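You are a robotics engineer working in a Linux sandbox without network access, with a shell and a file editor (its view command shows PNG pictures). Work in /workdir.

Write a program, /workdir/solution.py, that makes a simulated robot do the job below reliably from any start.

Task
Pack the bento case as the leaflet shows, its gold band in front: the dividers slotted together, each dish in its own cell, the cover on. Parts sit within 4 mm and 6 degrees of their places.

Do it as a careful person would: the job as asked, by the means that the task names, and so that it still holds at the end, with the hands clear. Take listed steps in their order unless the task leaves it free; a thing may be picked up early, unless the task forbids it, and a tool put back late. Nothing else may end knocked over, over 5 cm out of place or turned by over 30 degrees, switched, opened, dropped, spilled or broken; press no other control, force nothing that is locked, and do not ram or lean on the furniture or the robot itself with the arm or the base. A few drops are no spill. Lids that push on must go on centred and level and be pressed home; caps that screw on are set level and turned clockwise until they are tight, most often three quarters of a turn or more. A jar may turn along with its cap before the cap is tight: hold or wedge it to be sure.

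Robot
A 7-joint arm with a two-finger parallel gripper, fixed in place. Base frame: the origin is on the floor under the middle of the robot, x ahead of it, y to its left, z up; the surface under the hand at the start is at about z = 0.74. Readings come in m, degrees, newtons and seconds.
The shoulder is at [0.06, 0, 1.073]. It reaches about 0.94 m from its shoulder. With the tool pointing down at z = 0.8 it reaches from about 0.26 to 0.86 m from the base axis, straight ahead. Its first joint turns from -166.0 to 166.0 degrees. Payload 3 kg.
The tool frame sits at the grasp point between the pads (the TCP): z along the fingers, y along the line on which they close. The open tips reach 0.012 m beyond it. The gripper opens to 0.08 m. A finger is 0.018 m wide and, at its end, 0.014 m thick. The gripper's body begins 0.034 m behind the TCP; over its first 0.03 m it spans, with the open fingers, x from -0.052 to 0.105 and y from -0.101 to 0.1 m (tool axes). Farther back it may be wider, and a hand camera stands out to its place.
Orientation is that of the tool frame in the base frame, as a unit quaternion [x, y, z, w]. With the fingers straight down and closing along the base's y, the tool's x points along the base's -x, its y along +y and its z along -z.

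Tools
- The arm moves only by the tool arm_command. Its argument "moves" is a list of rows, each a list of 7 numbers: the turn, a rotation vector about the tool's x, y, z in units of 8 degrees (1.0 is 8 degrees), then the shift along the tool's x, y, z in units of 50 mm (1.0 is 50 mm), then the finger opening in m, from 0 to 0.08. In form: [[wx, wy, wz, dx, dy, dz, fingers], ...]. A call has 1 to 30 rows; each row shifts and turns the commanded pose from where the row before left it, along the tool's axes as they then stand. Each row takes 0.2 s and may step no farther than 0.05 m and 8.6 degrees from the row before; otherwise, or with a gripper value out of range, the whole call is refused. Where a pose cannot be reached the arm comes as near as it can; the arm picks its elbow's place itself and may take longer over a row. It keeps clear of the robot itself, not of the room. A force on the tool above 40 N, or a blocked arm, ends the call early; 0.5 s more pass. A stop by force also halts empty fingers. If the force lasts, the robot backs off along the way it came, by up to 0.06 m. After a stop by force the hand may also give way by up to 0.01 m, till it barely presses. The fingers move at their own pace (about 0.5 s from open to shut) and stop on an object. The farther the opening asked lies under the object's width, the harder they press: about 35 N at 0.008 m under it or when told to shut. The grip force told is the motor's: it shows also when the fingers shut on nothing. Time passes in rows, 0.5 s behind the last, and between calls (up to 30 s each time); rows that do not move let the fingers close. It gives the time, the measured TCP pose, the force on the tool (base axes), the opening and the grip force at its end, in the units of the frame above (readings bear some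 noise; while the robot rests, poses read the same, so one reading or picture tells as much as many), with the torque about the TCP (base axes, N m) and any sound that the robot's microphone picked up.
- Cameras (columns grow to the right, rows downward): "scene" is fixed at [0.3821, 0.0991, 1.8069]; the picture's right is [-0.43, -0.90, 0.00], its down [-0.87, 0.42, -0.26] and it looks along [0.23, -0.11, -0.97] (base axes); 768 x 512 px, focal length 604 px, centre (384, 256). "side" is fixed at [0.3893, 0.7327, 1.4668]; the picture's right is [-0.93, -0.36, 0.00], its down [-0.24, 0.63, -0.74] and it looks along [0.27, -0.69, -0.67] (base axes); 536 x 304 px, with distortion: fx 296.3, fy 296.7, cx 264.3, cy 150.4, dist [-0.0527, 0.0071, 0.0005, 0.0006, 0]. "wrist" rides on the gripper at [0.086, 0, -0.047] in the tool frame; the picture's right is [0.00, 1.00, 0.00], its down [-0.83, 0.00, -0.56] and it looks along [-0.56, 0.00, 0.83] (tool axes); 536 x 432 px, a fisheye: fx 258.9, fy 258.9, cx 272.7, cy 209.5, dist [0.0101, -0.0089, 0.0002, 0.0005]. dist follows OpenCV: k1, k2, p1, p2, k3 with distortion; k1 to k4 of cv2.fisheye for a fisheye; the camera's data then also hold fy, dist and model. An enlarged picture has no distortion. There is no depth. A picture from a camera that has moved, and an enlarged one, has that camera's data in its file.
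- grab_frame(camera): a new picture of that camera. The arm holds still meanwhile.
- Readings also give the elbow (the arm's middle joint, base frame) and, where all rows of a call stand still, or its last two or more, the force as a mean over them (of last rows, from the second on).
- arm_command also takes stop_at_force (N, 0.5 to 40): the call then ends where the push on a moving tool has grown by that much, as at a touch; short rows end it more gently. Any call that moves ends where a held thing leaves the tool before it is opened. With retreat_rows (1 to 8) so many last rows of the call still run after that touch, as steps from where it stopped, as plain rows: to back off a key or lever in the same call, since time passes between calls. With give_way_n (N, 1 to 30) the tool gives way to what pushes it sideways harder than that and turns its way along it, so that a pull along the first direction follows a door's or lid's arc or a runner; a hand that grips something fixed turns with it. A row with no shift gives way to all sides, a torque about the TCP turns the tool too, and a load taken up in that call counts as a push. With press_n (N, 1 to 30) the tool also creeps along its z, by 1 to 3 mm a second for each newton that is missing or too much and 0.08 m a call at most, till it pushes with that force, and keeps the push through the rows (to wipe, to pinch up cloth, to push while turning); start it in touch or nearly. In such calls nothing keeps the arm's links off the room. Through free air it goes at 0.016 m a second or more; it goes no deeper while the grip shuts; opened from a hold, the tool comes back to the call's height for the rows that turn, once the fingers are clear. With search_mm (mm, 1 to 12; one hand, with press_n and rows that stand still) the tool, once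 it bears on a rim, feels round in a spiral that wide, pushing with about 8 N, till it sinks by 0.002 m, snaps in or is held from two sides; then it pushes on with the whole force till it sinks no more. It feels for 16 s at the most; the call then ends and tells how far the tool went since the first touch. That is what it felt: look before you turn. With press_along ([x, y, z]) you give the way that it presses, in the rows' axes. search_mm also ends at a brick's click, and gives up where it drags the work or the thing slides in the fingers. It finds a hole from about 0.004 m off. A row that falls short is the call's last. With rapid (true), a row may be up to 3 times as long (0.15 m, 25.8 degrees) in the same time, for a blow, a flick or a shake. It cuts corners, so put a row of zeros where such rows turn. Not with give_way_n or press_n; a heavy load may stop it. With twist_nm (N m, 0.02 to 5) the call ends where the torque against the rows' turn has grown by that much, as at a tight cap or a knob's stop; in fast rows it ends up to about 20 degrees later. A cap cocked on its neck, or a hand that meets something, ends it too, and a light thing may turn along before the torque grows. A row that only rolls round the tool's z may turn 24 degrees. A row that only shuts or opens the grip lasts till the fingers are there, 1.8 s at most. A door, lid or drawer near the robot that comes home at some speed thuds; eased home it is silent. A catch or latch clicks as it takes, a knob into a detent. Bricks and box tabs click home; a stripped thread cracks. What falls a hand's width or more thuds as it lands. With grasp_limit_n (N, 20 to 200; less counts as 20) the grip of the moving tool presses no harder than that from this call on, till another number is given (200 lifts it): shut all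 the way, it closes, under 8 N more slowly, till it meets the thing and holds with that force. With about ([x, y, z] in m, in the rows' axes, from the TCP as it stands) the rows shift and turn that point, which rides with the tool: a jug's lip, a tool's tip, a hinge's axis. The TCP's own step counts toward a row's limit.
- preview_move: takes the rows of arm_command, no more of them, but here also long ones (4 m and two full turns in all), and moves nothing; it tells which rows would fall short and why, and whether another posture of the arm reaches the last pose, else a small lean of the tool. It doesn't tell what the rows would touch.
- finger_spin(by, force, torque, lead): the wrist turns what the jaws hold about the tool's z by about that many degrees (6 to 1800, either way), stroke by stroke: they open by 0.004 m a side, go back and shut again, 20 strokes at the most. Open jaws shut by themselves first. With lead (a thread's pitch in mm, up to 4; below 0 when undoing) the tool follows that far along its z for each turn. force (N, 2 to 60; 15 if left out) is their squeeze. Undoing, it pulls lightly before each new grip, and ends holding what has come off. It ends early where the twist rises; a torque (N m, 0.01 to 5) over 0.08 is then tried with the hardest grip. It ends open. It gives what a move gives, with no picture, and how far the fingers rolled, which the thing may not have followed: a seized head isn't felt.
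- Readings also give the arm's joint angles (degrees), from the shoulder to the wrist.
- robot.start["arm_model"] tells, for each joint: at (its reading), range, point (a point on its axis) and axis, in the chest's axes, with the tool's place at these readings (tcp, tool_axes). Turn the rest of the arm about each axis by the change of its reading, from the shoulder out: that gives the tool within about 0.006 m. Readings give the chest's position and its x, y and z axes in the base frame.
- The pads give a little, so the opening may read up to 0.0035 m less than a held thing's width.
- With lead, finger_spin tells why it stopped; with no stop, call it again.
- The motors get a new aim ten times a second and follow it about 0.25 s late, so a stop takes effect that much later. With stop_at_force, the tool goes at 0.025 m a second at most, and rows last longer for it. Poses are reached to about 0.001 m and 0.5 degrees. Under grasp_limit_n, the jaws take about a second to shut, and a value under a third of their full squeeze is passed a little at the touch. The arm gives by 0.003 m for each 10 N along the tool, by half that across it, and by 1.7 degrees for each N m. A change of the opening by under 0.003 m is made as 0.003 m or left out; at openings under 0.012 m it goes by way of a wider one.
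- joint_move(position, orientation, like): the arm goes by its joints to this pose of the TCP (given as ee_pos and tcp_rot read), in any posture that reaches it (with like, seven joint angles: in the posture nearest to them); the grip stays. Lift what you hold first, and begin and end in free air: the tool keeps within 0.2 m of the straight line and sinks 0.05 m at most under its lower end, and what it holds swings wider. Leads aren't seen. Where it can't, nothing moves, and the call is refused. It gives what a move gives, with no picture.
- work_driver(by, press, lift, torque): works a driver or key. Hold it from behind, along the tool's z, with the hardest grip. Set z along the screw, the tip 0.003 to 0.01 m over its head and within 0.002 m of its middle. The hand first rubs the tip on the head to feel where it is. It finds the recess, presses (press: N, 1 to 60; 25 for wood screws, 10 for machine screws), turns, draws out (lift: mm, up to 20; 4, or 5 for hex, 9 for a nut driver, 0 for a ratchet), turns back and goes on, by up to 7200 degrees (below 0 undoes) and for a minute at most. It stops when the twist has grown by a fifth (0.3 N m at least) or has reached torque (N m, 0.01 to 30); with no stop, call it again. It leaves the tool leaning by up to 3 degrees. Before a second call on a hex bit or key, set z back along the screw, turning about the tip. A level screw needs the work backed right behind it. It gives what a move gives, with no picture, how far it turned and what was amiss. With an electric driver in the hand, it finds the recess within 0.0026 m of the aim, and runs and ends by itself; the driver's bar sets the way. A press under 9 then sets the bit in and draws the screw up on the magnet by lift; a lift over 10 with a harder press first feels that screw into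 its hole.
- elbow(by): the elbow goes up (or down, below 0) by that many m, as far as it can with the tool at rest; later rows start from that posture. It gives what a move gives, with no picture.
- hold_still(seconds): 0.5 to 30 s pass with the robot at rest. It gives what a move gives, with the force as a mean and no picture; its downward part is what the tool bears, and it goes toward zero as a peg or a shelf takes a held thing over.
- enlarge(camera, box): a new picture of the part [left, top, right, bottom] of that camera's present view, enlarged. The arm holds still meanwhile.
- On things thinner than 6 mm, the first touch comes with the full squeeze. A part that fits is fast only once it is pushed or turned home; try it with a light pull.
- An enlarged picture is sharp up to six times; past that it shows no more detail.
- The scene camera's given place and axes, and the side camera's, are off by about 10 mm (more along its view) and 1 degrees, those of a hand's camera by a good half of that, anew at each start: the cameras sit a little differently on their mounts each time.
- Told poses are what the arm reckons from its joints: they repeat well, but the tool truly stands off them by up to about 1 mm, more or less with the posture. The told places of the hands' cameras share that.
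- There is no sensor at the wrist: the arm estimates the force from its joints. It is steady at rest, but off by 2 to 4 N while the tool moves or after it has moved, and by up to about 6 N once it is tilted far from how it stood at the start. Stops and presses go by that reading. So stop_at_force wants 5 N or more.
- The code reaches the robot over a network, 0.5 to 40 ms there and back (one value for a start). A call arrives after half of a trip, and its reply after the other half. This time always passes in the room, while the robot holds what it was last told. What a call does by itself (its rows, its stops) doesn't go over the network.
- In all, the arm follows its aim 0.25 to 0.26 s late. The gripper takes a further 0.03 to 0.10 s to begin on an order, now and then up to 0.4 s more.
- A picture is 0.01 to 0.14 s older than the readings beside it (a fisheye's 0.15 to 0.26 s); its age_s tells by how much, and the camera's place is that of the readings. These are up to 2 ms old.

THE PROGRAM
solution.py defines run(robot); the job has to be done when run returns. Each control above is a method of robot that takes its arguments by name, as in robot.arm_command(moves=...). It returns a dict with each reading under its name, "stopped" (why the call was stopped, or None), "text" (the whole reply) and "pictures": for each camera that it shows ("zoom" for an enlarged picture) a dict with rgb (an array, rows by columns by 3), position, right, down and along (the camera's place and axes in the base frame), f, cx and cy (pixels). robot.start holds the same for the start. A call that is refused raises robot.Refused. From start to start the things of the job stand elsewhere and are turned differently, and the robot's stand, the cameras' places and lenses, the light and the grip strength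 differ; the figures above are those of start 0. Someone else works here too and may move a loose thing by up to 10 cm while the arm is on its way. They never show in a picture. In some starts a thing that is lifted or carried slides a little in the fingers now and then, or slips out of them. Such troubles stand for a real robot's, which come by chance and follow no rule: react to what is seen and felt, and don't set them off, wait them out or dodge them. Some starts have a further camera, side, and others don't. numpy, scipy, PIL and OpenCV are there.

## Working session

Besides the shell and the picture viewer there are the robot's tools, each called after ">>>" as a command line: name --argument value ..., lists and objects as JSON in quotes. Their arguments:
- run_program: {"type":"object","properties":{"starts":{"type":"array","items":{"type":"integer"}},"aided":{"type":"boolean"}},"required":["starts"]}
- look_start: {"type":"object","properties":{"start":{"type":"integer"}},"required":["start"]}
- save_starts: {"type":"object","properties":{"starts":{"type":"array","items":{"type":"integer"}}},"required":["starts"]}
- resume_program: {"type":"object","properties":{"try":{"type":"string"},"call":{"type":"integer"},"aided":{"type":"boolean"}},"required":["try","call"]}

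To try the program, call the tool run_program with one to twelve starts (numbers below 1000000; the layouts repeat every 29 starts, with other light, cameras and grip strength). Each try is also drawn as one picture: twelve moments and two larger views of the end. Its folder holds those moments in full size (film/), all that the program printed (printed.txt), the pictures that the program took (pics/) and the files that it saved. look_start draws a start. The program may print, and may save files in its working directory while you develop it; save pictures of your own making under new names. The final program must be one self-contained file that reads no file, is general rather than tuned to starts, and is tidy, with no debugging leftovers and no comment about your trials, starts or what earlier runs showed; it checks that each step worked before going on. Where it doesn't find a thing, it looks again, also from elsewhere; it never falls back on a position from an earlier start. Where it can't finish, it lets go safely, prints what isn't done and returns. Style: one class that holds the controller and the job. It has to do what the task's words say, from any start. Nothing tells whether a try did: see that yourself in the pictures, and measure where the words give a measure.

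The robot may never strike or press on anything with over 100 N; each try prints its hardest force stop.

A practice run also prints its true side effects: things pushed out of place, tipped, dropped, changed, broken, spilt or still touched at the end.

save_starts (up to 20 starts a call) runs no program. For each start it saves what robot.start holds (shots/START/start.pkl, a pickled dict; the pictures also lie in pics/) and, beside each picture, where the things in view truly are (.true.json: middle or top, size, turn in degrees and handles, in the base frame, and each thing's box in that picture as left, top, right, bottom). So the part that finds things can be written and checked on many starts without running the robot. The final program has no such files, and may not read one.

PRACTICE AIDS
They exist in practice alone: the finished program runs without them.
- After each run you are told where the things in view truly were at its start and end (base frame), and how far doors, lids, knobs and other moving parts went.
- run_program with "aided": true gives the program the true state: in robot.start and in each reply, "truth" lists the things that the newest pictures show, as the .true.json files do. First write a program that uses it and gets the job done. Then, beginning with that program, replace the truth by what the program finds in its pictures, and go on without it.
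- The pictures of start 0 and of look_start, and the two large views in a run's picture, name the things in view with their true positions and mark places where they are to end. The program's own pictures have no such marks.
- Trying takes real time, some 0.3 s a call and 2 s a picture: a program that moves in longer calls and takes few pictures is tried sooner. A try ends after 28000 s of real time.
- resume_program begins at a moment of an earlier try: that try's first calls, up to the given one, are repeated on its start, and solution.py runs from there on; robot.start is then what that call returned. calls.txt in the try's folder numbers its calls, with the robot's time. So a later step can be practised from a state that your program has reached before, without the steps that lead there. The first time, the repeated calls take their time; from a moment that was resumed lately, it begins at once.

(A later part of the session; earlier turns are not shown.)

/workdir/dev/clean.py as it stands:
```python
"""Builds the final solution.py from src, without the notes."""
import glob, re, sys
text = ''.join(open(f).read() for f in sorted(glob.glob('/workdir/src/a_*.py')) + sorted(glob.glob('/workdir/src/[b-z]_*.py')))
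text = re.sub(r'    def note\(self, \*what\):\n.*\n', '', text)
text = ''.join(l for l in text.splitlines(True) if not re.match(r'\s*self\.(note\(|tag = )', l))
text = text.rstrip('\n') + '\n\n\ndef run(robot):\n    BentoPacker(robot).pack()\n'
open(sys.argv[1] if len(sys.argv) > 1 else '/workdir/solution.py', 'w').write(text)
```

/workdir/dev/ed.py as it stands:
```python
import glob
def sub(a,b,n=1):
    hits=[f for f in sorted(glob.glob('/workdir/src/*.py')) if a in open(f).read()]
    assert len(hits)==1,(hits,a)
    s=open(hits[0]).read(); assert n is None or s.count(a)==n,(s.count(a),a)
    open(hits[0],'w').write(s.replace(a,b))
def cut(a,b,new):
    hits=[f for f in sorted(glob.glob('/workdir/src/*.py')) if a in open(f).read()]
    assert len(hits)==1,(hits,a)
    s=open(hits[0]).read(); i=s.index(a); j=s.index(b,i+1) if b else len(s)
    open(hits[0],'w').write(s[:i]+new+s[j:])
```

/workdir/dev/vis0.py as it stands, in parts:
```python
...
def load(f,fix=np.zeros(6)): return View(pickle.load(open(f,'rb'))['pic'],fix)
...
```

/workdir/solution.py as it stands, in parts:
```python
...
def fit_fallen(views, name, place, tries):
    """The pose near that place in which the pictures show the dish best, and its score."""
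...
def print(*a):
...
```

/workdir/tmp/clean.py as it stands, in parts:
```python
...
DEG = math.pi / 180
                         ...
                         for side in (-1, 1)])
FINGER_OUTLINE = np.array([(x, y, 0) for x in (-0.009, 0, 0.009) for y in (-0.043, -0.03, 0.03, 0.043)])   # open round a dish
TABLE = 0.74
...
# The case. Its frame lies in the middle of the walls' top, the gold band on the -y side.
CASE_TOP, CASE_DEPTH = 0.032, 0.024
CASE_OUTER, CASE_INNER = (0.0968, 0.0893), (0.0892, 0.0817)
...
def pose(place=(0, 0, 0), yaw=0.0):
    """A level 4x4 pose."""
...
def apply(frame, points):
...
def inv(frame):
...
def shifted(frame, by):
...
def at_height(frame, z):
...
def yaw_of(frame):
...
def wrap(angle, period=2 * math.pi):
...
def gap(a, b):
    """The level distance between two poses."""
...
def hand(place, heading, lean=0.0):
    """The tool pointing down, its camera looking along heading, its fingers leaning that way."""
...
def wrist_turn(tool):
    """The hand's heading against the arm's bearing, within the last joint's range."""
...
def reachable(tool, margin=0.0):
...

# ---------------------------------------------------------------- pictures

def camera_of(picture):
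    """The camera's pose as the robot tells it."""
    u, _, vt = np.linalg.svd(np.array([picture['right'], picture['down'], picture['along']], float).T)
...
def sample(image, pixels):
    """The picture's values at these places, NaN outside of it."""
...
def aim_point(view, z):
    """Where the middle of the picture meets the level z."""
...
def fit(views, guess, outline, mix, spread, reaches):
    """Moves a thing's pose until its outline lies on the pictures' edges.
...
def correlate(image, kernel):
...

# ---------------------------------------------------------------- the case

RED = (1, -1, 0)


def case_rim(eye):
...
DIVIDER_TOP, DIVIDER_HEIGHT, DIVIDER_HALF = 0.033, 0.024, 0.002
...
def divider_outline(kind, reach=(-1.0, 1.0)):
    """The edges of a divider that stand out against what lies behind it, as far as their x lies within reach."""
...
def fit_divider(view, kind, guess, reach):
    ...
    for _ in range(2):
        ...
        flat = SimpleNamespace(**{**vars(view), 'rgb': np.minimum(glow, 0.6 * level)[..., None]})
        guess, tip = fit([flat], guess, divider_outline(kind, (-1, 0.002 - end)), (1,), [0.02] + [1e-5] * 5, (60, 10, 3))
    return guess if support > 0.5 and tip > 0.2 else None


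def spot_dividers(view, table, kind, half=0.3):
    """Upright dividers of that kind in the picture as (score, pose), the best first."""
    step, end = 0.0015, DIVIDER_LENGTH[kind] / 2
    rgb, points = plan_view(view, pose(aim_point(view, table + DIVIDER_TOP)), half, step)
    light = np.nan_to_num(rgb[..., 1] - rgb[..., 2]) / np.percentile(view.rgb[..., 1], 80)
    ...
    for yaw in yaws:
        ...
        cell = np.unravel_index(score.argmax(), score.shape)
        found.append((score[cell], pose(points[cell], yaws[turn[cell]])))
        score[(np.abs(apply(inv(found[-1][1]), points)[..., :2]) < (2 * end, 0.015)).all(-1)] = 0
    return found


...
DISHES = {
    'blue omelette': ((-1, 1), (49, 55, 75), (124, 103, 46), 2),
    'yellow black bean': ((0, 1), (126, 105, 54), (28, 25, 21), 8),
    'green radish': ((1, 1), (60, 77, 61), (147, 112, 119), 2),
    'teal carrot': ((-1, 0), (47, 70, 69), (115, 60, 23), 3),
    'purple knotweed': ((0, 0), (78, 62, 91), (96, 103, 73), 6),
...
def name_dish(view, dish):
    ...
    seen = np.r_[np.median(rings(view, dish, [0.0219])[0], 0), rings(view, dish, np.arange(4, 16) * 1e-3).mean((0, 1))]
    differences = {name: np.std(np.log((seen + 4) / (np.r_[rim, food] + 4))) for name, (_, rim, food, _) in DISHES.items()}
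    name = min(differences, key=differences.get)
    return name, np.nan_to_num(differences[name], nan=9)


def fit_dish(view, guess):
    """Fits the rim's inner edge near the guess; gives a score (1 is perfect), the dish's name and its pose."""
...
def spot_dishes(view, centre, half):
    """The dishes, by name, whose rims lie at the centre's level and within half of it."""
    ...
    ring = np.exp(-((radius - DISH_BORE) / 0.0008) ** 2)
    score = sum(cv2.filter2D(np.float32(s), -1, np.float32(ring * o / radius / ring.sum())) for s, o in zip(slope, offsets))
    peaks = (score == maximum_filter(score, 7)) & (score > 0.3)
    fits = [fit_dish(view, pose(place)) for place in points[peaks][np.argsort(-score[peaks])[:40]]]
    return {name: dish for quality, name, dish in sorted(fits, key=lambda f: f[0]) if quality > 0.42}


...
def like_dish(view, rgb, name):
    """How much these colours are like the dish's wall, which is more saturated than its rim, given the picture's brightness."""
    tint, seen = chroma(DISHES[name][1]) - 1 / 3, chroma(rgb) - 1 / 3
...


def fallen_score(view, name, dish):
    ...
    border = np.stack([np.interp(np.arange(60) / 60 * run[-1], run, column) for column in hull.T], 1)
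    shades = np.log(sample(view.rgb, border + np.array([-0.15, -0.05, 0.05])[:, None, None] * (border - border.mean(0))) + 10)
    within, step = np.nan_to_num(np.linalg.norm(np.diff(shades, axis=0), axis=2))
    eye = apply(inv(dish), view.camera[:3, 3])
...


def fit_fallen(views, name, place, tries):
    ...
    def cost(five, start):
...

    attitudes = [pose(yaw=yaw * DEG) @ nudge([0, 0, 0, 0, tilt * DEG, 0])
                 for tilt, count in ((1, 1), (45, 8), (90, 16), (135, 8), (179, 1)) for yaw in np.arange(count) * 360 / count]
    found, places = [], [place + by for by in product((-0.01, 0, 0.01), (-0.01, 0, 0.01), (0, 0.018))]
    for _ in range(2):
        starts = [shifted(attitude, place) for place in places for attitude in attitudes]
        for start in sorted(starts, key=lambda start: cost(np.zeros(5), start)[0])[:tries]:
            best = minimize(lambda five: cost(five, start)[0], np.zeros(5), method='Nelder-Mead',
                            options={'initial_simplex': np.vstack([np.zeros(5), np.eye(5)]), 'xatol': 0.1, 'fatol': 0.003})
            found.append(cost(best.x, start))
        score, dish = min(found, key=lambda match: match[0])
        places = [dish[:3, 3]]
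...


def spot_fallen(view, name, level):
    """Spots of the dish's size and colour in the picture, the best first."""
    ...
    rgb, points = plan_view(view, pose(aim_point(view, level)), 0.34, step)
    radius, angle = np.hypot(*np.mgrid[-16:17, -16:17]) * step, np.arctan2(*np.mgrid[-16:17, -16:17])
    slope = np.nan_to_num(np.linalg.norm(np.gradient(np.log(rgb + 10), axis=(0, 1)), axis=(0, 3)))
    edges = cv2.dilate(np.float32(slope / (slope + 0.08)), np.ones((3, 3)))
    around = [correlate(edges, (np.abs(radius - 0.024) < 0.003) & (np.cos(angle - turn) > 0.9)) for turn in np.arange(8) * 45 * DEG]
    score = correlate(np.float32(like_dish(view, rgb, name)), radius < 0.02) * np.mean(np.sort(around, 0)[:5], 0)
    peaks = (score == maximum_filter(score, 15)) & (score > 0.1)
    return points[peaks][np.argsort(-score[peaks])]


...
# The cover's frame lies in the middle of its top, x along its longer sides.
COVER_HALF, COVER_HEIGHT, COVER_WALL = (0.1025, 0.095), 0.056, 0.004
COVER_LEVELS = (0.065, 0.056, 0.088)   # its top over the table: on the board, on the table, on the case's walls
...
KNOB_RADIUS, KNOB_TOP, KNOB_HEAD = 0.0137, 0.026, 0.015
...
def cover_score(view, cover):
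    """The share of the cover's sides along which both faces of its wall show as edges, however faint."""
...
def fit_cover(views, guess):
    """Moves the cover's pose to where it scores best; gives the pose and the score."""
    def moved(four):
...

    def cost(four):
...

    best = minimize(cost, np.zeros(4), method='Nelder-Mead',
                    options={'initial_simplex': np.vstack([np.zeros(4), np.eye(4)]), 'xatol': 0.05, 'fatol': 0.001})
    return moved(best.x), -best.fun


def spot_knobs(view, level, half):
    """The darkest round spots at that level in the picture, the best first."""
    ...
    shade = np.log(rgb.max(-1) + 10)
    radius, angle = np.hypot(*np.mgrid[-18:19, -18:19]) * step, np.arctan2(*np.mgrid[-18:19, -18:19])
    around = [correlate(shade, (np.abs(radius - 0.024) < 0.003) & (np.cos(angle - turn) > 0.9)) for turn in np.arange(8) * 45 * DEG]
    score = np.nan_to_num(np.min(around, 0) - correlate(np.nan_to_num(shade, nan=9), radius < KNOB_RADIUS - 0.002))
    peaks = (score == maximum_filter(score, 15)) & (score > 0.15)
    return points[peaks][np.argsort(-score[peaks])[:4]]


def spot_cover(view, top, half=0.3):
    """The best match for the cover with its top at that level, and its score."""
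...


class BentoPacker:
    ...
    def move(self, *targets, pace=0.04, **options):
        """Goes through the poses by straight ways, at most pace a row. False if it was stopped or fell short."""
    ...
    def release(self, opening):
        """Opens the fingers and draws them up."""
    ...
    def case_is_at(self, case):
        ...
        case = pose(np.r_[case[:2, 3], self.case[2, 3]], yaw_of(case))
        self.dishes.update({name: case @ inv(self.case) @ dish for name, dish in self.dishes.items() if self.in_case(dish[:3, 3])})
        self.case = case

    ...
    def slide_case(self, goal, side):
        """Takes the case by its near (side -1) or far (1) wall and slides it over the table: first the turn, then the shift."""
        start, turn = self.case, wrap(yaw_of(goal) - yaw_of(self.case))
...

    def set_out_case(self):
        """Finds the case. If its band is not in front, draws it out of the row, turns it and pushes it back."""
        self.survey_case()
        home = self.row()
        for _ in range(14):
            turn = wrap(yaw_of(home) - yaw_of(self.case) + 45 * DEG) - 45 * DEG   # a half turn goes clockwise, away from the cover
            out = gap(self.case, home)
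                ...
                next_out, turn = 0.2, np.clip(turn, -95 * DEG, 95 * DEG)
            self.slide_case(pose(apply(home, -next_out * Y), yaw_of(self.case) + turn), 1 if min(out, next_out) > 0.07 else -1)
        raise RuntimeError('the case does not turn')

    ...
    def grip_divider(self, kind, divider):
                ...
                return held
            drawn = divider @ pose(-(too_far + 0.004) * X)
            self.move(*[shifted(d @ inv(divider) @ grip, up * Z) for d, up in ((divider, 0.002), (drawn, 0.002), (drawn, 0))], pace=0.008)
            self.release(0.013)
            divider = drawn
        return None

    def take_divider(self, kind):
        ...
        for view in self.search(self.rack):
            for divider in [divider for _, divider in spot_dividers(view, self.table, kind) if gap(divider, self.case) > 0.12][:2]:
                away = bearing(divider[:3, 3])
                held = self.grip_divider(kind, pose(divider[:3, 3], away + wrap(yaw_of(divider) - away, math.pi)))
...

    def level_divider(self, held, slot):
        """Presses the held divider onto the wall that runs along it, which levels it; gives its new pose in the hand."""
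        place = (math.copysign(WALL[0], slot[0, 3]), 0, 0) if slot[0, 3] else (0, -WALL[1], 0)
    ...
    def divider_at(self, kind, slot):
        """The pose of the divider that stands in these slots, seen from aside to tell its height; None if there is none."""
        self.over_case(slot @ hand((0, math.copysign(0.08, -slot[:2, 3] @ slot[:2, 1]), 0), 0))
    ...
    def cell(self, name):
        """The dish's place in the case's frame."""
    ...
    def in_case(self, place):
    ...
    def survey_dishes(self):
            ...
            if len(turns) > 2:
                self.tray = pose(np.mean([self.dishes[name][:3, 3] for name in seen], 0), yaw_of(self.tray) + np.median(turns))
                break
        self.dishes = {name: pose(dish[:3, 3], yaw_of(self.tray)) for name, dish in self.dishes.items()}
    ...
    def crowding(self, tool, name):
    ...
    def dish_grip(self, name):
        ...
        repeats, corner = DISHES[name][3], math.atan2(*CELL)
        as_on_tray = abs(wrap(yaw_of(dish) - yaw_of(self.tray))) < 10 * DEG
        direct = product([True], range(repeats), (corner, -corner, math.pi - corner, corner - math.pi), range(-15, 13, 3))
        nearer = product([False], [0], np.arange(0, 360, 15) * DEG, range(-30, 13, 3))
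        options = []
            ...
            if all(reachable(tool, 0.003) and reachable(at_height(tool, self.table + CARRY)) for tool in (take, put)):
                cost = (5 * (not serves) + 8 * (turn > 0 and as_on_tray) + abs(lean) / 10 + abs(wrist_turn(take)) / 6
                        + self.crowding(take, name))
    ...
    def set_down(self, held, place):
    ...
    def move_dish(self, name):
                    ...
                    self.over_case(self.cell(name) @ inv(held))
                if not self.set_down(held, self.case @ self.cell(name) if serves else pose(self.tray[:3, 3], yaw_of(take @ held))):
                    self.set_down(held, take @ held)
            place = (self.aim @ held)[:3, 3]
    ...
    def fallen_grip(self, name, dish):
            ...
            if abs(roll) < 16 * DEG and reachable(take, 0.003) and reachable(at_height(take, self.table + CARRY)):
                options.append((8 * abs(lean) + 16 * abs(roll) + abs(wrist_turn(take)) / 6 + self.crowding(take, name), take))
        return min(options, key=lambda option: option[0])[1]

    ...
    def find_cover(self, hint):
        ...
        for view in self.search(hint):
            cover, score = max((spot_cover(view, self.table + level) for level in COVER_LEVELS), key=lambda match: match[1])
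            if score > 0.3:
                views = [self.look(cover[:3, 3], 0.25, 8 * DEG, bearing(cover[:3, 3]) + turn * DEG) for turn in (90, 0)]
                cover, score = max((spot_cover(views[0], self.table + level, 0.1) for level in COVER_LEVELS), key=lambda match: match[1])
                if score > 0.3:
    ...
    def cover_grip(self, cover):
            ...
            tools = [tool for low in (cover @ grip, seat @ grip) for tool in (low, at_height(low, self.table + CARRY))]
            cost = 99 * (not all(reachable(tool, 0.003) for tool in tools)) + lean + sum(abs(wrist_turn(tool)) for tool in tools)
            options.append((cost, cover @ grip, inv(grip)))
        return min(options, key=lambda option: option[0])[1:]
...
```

```bash
cd /workdir && cp -r src tmp/src_bak_038 && cd dev && cat > /tmp/e1.py <<'EOF'
from ed import *
sub("FINGER_OUTLINE = np.array([(x, y, 0) for x in (-0.009, 0, 0.009) for y in (-0.043, -0.03, 0.03, 0.043)])   # open round a dish",
    "OPEN_FINGERS = np.array([(x, y, 0) for x in (-0.009, 0, 0.009) for y in (-0.043, -0.03, 0.03, 0.043)])")
sub("FINGER_OUTLINE", "OPEN_FINGERS")
sub("CASE_TOP, CASE_DEPTH = 0.032, 0.024", "CASE_TOP = 0.032")
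sub("COVER_HALF, COVER_HEIGHT, COVER_WALL = (0.1025, 0.095), 0.056, 0.004", "COVER_HALF, COVER_WALL = (0.1025, 0.095), 0.004")
sub("""        guess, tip = fit([flat], guess, divider_outline(kind, (-1, 0.002 - end)), (1,), [0.02] + [1e-5] * 5, (60, 10, 3))
""", """        guess, tip = fit([flat], guess, divider_outline(kind, (-1, 0.002 - end)), (1,),
                         [0.02] + [1e-5] * 5, (60, 10, 3))
""")
sub("""    differences = {name: np.std(np.log((seen + 4) / (np.r_[rim, food] + 4))) for name, (_, rim, food, _) in DISHES.items()}
""", """    differences = {name: np.std(np.log((seen + 4) / (np.r_[rim, food] + 4)))
                   for name, (_, rim, food, _) in DISHES.items()}
""")
sub("""    score = sum(cv2.filter2D(np.float32(s), -1, np.float32(ring * o / radius / ring.sum())) for s, o in zip(slope, offsets))
""", """    kernels = np.float32(offsets / radius * ring / ring.sum())
    score = sum(cv2.filter2D(np.float32(part), -1, kernel) for part, kernel in zip(slope, kernels))
""")
sub('''"""How much these colours are like the dish's wall, which is more saturated than its rim, given the picture's brightness."""''',
    '''"""How much these colours are like the dish's wall, which is more saturated than its rim."""''')
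sub("""    shades = np.log(sample(view.rgb, border + np.array([-0.15, -0.05, 0.05])[:, None, None] * (border - border.mean(0))) + 10)
""", """    borders = border + np.array([-0.15, -0.05, 0.05])[:, None, None] * (border - border.mean(0))
    shades = np.log(sample(view.rgb, borders) + 10)
""")
sub("""                 for tilt, count in ((1, 1), (45, 8), (90, 16), (135, 8), (179, 1)) for yaw in np.arange(count) * 360 / count]
""", """                 for tilt, count in ((1, 1), (45, 8), (90, 16), (135, 8), (179, 1))
                 for yaw in np.arange(count) * 360 / count]
""")
sub("""            best = minimize(lambda five: cost(five, start)[0], np.zeros(5), method='Nelder-Mead',
                            options={'initial_simplex': np.vstack([np.zeros(5), np.eye(5)]), 'xatol': 0.1, 'fatol': 0.003})
            found.append(cost(best.x, start))
""", """            found.append(cost(descend(lambda five: cost(five, start)[0], 5, 0.1, 0.003), start))
""")
sub("""    best = minimize(cost, np.zeros(4), method='Nelder-Mead',
                    options={'initial_simplex': np.vstack([np.zeros(4), np.eye(4)]), 'xatol': 0.05, 'fatol': 0.001})
    return moved(best.x), -best.fun
""", """    best = descend(cost, 4, 0.05, 0.001)
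    return moved(best), -cost(best)
""")
sub("""

# ---------------------------------------------------------------- pictures
""", '''

def descend(cost, count, step, gain):
    """The so many unknowns, begun at zero, at which the cost is least; it ends at so small a step and gain."""
    options = {'initial_simplex': np.vstack([np.zeros(count), np.eye(count)]), 'xatol': step, 'fatol': gain}
    return minimize(cost, np.zeros(count), method='Nelder-Mead', options=options).x


# ---------------------------------------------------------------- pictures
''')
sub("""

# ---------------------------------------------------------------- the case

RED""", '''

def disc_mean(image, radius):
    """The picture's mean within so many cells of each cell."""
    reach = math.ceil(radius)
    return correlate(image, np.hypot(*np.mgrid[-reach:reach + 1, -reach:reach + 1]) < radius)


def arc_means(image, radius, half):
    """The picture's means on the eighths of a ring round each cell."""
    reach = math.ceil(radius + half)
    offsets = np.mgrid[-reach:reach + 1, -reach:reach + 1]
    ring, angle = np.abs(np.hypot(*offsets) - radius) < half, np.arctan2(*offsets)
    return [correlate(image, ring & (np.cos(angle - turn) > 0.9)) for turn in np.arange(8) * 45 * DEG]


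def peaks_of(score, points, apart, least):
    """The points at which the score has a peak over least, the highest first."""
    peaks = (score == maximum_filter(score, apart)) & (score > least)
    return points[peaks][np.argsort(-score[peaks])]


# ---------------------------------------------------------------- the case

RED''')
sub("""    radius, angle = np.hypot(*np.mgrid[-16:17, -16:17]) * step, np.arctan2(*np.mgrid[-16:17, -16:17])
""", "")
sub("""    around = [correlate(edges, (np.abs(radius - 0.024) < 0.003) & (np.cos(angle - turn) > 0.9)) for turn in np.arange(8) * 45 * DEG]
    score = correlate(np.float32(like_dish(view, rgb, name)), radius < 0.02) * np.mean(np.sort(around, 0)[:5], 0)
    peaks = (score == maximum_filter(score, 15)) & (score > 0.1)
    return points[peaks][np.argsort(-score[peaks])]
""", """    around = np.mean(np.sort(arc_means(edges, 0.024 / step, 0.003 / step), 0)[:5], 0)
    return peaks_of(disc_mean(np.float32(like_dish(view, rgb, name)), 0.02 / step) * around, points, 15, 0.1)
""")
sub("""    radius, angle = np.hypot(*np.mgrid[-18:19, -18:19]) * step, np.arctan2(*np.mgrid[-18:19, -18:19])
    around = [correlate(shade, (np.abs(radius - 0.024) < 0.003) & (np.cos(angle - turn) > 0.9)) for turn in np.arange(8) * 45 * DEG]
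    score = np.nan_to_num(np.min(around, 0) - correlate(np.nan_to_num(shade, nan=9), radius < KNOB_RADIUS - 0.002))
    peaks = (score == maximum_filter(score, 15)) & (score > 0.15)
    return points[peaks][np.argsort(-score[peaks])[:4]]
""", """    around = np.min(arc_means(shade, 0.024 / step, 0.003 / step), 0)
    score = np.nan_to_num(around - disc_mean(np.nan_to_num(shade, nan=9), (KNOB_RADIUS - 0.002) / step))
    return peaks_of(score, points, 15, 0.15)[:4]
""")
sub("""    peaks = (score == maximum_filter(score, 7)) & (score > 0.3)
    fits = [fit_dish(view, pose(place)) for place in points[peaks][np.argsort(-score[peaks])[:40]]]
""", """    fits = [fit_dish(view, pose(place)) for place in peaks_of(score, points, 7, 0.3)[:40]]
""")
cut("def spot_cover(view, top, half=0.3):", None, '''def spot_cover(view, table, half):
    """The best match for the cover at any of its levels, and its score."""
    found = [(None, 0.0)]
    for top in table + np.array(COVER_LEVELS):
        covers = []
        for place in spot_knobs(view, top + KNOB_TOP - 0.005, half):
            knob, support = fit([view], at_height(pose(place), top), knob_outline, (-1, -1, -1),
                                [0.003] * 2 + [1e-5] * 4, (8, 4, 2))
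            if support > 0.5:
                covers += [pose(knob[:3, 3], yaw) for yaw in np.arange(180) * DEG]
        if covers:
            found.append(fit_cover([view], max(covers, key=lambda cover: cover_score(view, cover))))
    return max(found, key=lambda match: match[1])
''')
sub("""max((spot_cover(view, self.table + level) for level in COVER_LEVELS), key=lambda match: match[1])""", "spot_cover(view, self.table, 0.3)")
sub("""max((spot_cover(views[0], self.table + level, 0.1) for level in COVER_LEVELS), key=lambda match: match[1])""", "spot_cover(views[0], self.table, 0.1)")
sub("""        self.dishes.update({name: case @ inv(self.case) @ dish for name, dish in self.dishes.items() if self.in_case(dish[:3, 3])})
""", """        for name, dish in self.dishes.items():
            if self.in_case(dish[:3, 3]):
                self.dishes[name] = case @ inv(self.case) @ dish
""")
sub('''"""Takes the case by its near (side -1) or far (1) wall and slides it over the table: first the turn, then the shift."""''',
    '''"""Takes the case by its near (side -1) or far (1) wall; turns it, then shifts it on the table."""''')
sub('''"""Finds the case. If its band is not in front, draws it out of the row, turns it and pushes it back."""''',
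    '''"""Finds the case. If its band is not in front, draws it out of the row, turns it and pushes it back.

        A half turn goes clockwise, away from the cover.
        """''')
sub("   # a half turn goes clockwise, away from the cover", "")
sub("""            self.slide_case(pose(apply(home, -next_out * Y), yaw_of(self.case) + turn), 1 if min(out, next_out) > 0.07 else -1)
""", """            goal = pose(apply(home, -next_out * Y), yaw_of(self.case) + turn)
            self.slide_case(goal, 1 if min(out, next_out) > 0.07 else -1)
""")
sub("""            drawn = divider @ pose(-(too_far + 0.004) * X)
            self.move(*[shifted(d @ inv(divider) @ grip, up * Z) for d, up in ((divider, 0.002), (drawn, 0.002), (drawn, 0))], pace=0.008)
            self.release(0.013)
            divider = drawn
""", """            nearer = -(too_far + 0.004) * divider[:3, 0]
            self.move(*[shifted(grip, by) for by in (0.002 * Z, nearer + 0.002 * Z, nearer)], pace=0.008)
            self.release(0.013)
            divider = shifted(divider, nearer)
""")
sub("""            for divider in [divider for _, divider in spot_dividers(view, self.table, kind) if gap(divider, self.case) > 0.12][:2]:
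""", """            for divider in [seen for seen in spot_dividers(view, self.table, kind) if gap(seen, self.case) > 0.12][:2]:
""")
sub('''"""Upright dividers of that kind in the picture as (score, pose), the best first."""''', '''"""The poses of upright dividers of that kind in the picture, the best first."""''')
sub("""        found.append((score[cell], pose(points[cell], yaws[turn[cell]])))
        score[(np.abs(apply(inv(found[-1][1]), points)""", """        found.append(pose(points[cell], yaws[turn[cell]]))
        score[(np.abs(apply(inv(found[-1]), points)""")
sub("def spot_dividers(view, table, kind, half=0.3):", "def spot_dividers(view, table, kind):")
sub("table + DIVIDER_TOP)), half, step)", "table + DIVIDER_TOP)), 0.3, step)")
sub('''"""Presses the held divider onto the wall that runs along it, which levels it; gives its new pose in the hand."""''',
    '''"""Levels the held divider by pressing it onto the wall that runs along it; gives its pose in the hand."""''')
sub('''"""The pose of the divider that stands in these slots, seen from aside to tell its height; None if there is none."""''',
    '''"""The pose of the divider in these slots, seen from aside to tell its height; None if there is none."""''')
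sub("""                self.tray = pose(np.mean([self.dishes[name][:3, 3] for name in seen], 0), yaw_of(self.tray) + np.median(turns))
""", """                middle = np.mean([self.dishes[name][:3, 3] for name in seen], 0)
                self.tray = pose(middle, yaw_of(self.tray) + np.median(turns))
""")
sub("""        as_on_tray = abs(wrap(yaw_of(dish) - yaw_of(self.tray))) < 10 * DEG
        direct = product([True], range(repeats), (corner, -corner, math.pi - corner, corner - math.pi), range(-15, 13, 3))
""", """        unturned = any(abs(wrap(yaw_of(dish) - yaw_of(under))) < 10 * DEG for under in (self.tray, self.case))
        corners = (corner, -corner, math.pi - corner, corner - math.pi)
        direct = product([True], range(repeats), corners, range(-15, 13, 3))
""")
sub("turn > 0 and as_on_tray", "turn > 0 and unturned")
sub("""                if not self.set_down(held, self.case @ self.cell(name) if serves else pose(self.tray[:3, 3], yaw_of(take @ held))):
""", """                goal = self.case @ self.cell(name) if serves else pose(self.tray[:3, 3], yaw_of(take @ held))
                if not self.set_down(held, goal):
""")
sub("""                options.append((8 * abs(lean) + 16 * abs(roll) + abs(wrist_turn(take)) / 6 + self.crowding(take, name), take))
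""", """                cost = 8 * abs(lean) + 16 * abs(roll) + abs(wrist_turn(take)) / 6 + self.crowding(take, name)
                options.append((cost, take))
""")
sub("""            cost = 99 * (not all(reachable(tool, 0.003) for tool in tools)) + lean + sum(abs(wrist_turn(tool)) for tool in tools)
""", """            cost = lean + sum(abs(wrist_turn(tool)) + 99 * (not reachable(tool, 0.003)) for tool in tools)
""")
EOF
PYTHONPATH=. python /tmp/e1.py && cd .. && python dev/clean.py tmp/clean.py && awk 'length>120{print FNR": "length": "$0}' tmp/clean.py; grep -n "map_coordinates" tmp/clean.py; grep -n "^    def divider_grip" -B4 tmp/clean.py;  grep -n "the dishes$" -B3 tmp/clean.py
```

```text
9:from scipy.ndimage import map_coordinates, maximum_filter
927-        raise RuntimeError('the case does not turn')
928-
929-    # ------------------------------------------------------------ the dividers
930-
931:    def divider_grip(self, divider, least=0.01):
447-    return found
448-
449-
450:# ---------------------------------------------------------------- the dishes
--
1048-                slot = slot @ pose(yaw=math.pi)
1049-            self.place_divider(kind, slot)
1050-
1051:    # ------------------------------------------------------------ the dishes
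```

```bash
cd /workdir && sed -i 's/from scipy.ndimage import map_coordinates, maximum_filter/from scipy.ndimage import maximum_filter/' src/a_geom.py && python dev/clean.py && cat dev/dv.py && cat tmp/src_bak_038/a_*.py > tmp/old_geom.py && python - <<'EOF'
import sys,glob,pickle,time,numpy as np,cv2
sys.path[:0]=['/workdir','/workdir/tmp','/workdir/dev']
import solution as N, old_geom as O
from dv import *
for f in sorted(glob.glob('/workdir/runs/037_start16[34]/v*_cover.pkl'))[:8]:
    v=load(f)
    a=max((O.spot_cover(v, v.table + l) for l in O.COVER_LEVELS), key=lambda m:m[1]); b=N.spot_cover(v,v.table,0.3)
    print(f[-30:],round(a[1],3),round(b[1],3))
for f in sorted(glob.glob('/workdir/runs/037_start16[34]/v*_tray.pkl'))[:8]:
    v=load(f)
    c=np.r_[N.aim_point(v,v.table)[:2],v.table+N.RIM_ON_TRAY]
    a=O.spot_dishes(v,c,.3); b=N.spot_dishes(v,c,.3); print(len(a),len(b),max(np.abs(a[k]-b[k]).max() for k in a))
    a=O.spot_fallen(v,'teal carrot',v.table+.023); b=N.spot_fallen(v,'teal carrot',v.table+.023); print(a[:2],b[:2])
EOF
```

```text
import sys, glob, pickle, importlib.util, os
import numpy as np, cv2
from types import SimpleNamespace
from mont import mont
_src=''.join(open(f).read() for f in sorted(glob.glob('/workdir/src/*.py')))
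exec(compile(_src,'src','exec'))
def lv(f):
    d=pickle.load(open(f,'rb')); raw=cv2.imdecode(d['rgb'],1)
    d['raw']=raw; d['rgb']=cv2.GaussianBlur(raw.astype(np.float32),(0,0),0.7)/np.float32(d['white']); d['name']=f
    return SimpleNamespace(**d)
def draw(v,frame,outline,found=None,s=2,im=None,col=(0,255,255)):
    if im is None: im=cv2.resize(v.raw[...,::-1],None,fx=s,fy=s,interpolation=cv2.INTER_CUBIC)
    e=outline(apply(inv(frame),v.camera[:3,3])); P=apply(frame,e[:,:3]); ok=visible(v,P)
    for p in project(v,P[ok]): cv2.circle(im,tuple(int(round(((a+.5)*s-.5)*16)) for a in p),20,col,-1,cv2.LINE_AA,4)
    if found is not None:
        for p in found.pixels: cv2.circle(im,tuple(int(round(((a+.5)*s-.5)*16)) for a in p),20,(255,0,0),-1,cv2.LINE_AA,4)
    return im
def R(x,n=2): return np.round(np.array(x,float),n).tolist()
MM=np.array([1e3,1e3,1e3,57.3,57.3,57.3])Traceback (most recent call last):
  File "<stdin>", line 6, in <module>
NameError: name 'load' is not defined. Did you mean: 'float'?
```

```bash
cd /workdir && python - <<'EOF'
import sys,glob,pickle,time,numpy as np,cv2
sys.path[:0]=['/workdir','/workdir/tmp','/workdir/dev']
import solution as N, old_geom as O
from dv import lv as load
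for f in sorted(glob.glob('/workdir/runs/037_start16[34]/v*_cover.pkl'))[:8]:
    v=load(f)
    a=max((O.spot_cover(v, v.table + l) for l in O.COVER_LEVELS), key=lambda m:m[1]); b=N.spot_cover(v,v.table,0.3)
    print(f[-30:],round(a[1],3),round(b[1],3))
for f in sorted(glob.glob('/workdir/runs/037_start16[34]/v*_tray.pkl'))[:8]:
    v=load(f)
    c=np.r_[N.aim_point(v,v.table)[:2],v.table+N.RIM_ON_TRAY]
    a=O.spot_dishes(v,c,.3); b=N.spot_dishes(v,c,.3); print(len(a),len(b),max(np.abs(a[k]-b[k]).max() for k in a))
    a=O.spot_fallen(v,'teal carrot',v.table+.023); b=N.spot_fallen(v,'teal carrot',v.table+.023); print(a[:2],b[:2])
    print(O.fit_fallen([v],'teal carrot',a[0],3)[1],N.fit_fallen([v],'teal carrot',a[0],3)[1])
EOF
```

```text
ns/037_start163/v062_cover.pkl 0.484 0.484
ns/037_start163/v063_cover.pkl 0.551 0.551
ns/037_start163/v064_cover.pkl 0.57 0.57
ns/037_start163/v065_cover.pkl 0.141 0.139
ns/037_start163/v066_cover.pkl 0.5 0.5
ns/037_start164/v068_cover.pkl 0.458 0.458
ns/037_start164/v069_cover.pkl 0.565 0.565
ns/037_start164/v070_cover.pkl 0.567 0.567
9 9 0.0
[[ 0.72322355 -0.37004678  0.76197033]
 [ 0.91722355 -0.11204678  0.76197033]] [[ 0.72322355 -0.37004678  0.76197033]
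 [ 0.91722355 -0.11204678  0.76197033]]
0.43317887053199233 0.43317887053199233
9 9 0.0
[[ 0.73003242 -0.41176424  0.76318285]
 [ 0.90403242 -0.13376424  0.76318285]] [[ 0.73003242 -0.41176424  0.76318285]
 [ 0.90403242 -0.13376424  0.76318285]]
0.43375232888102244 0.43375232888102244
```

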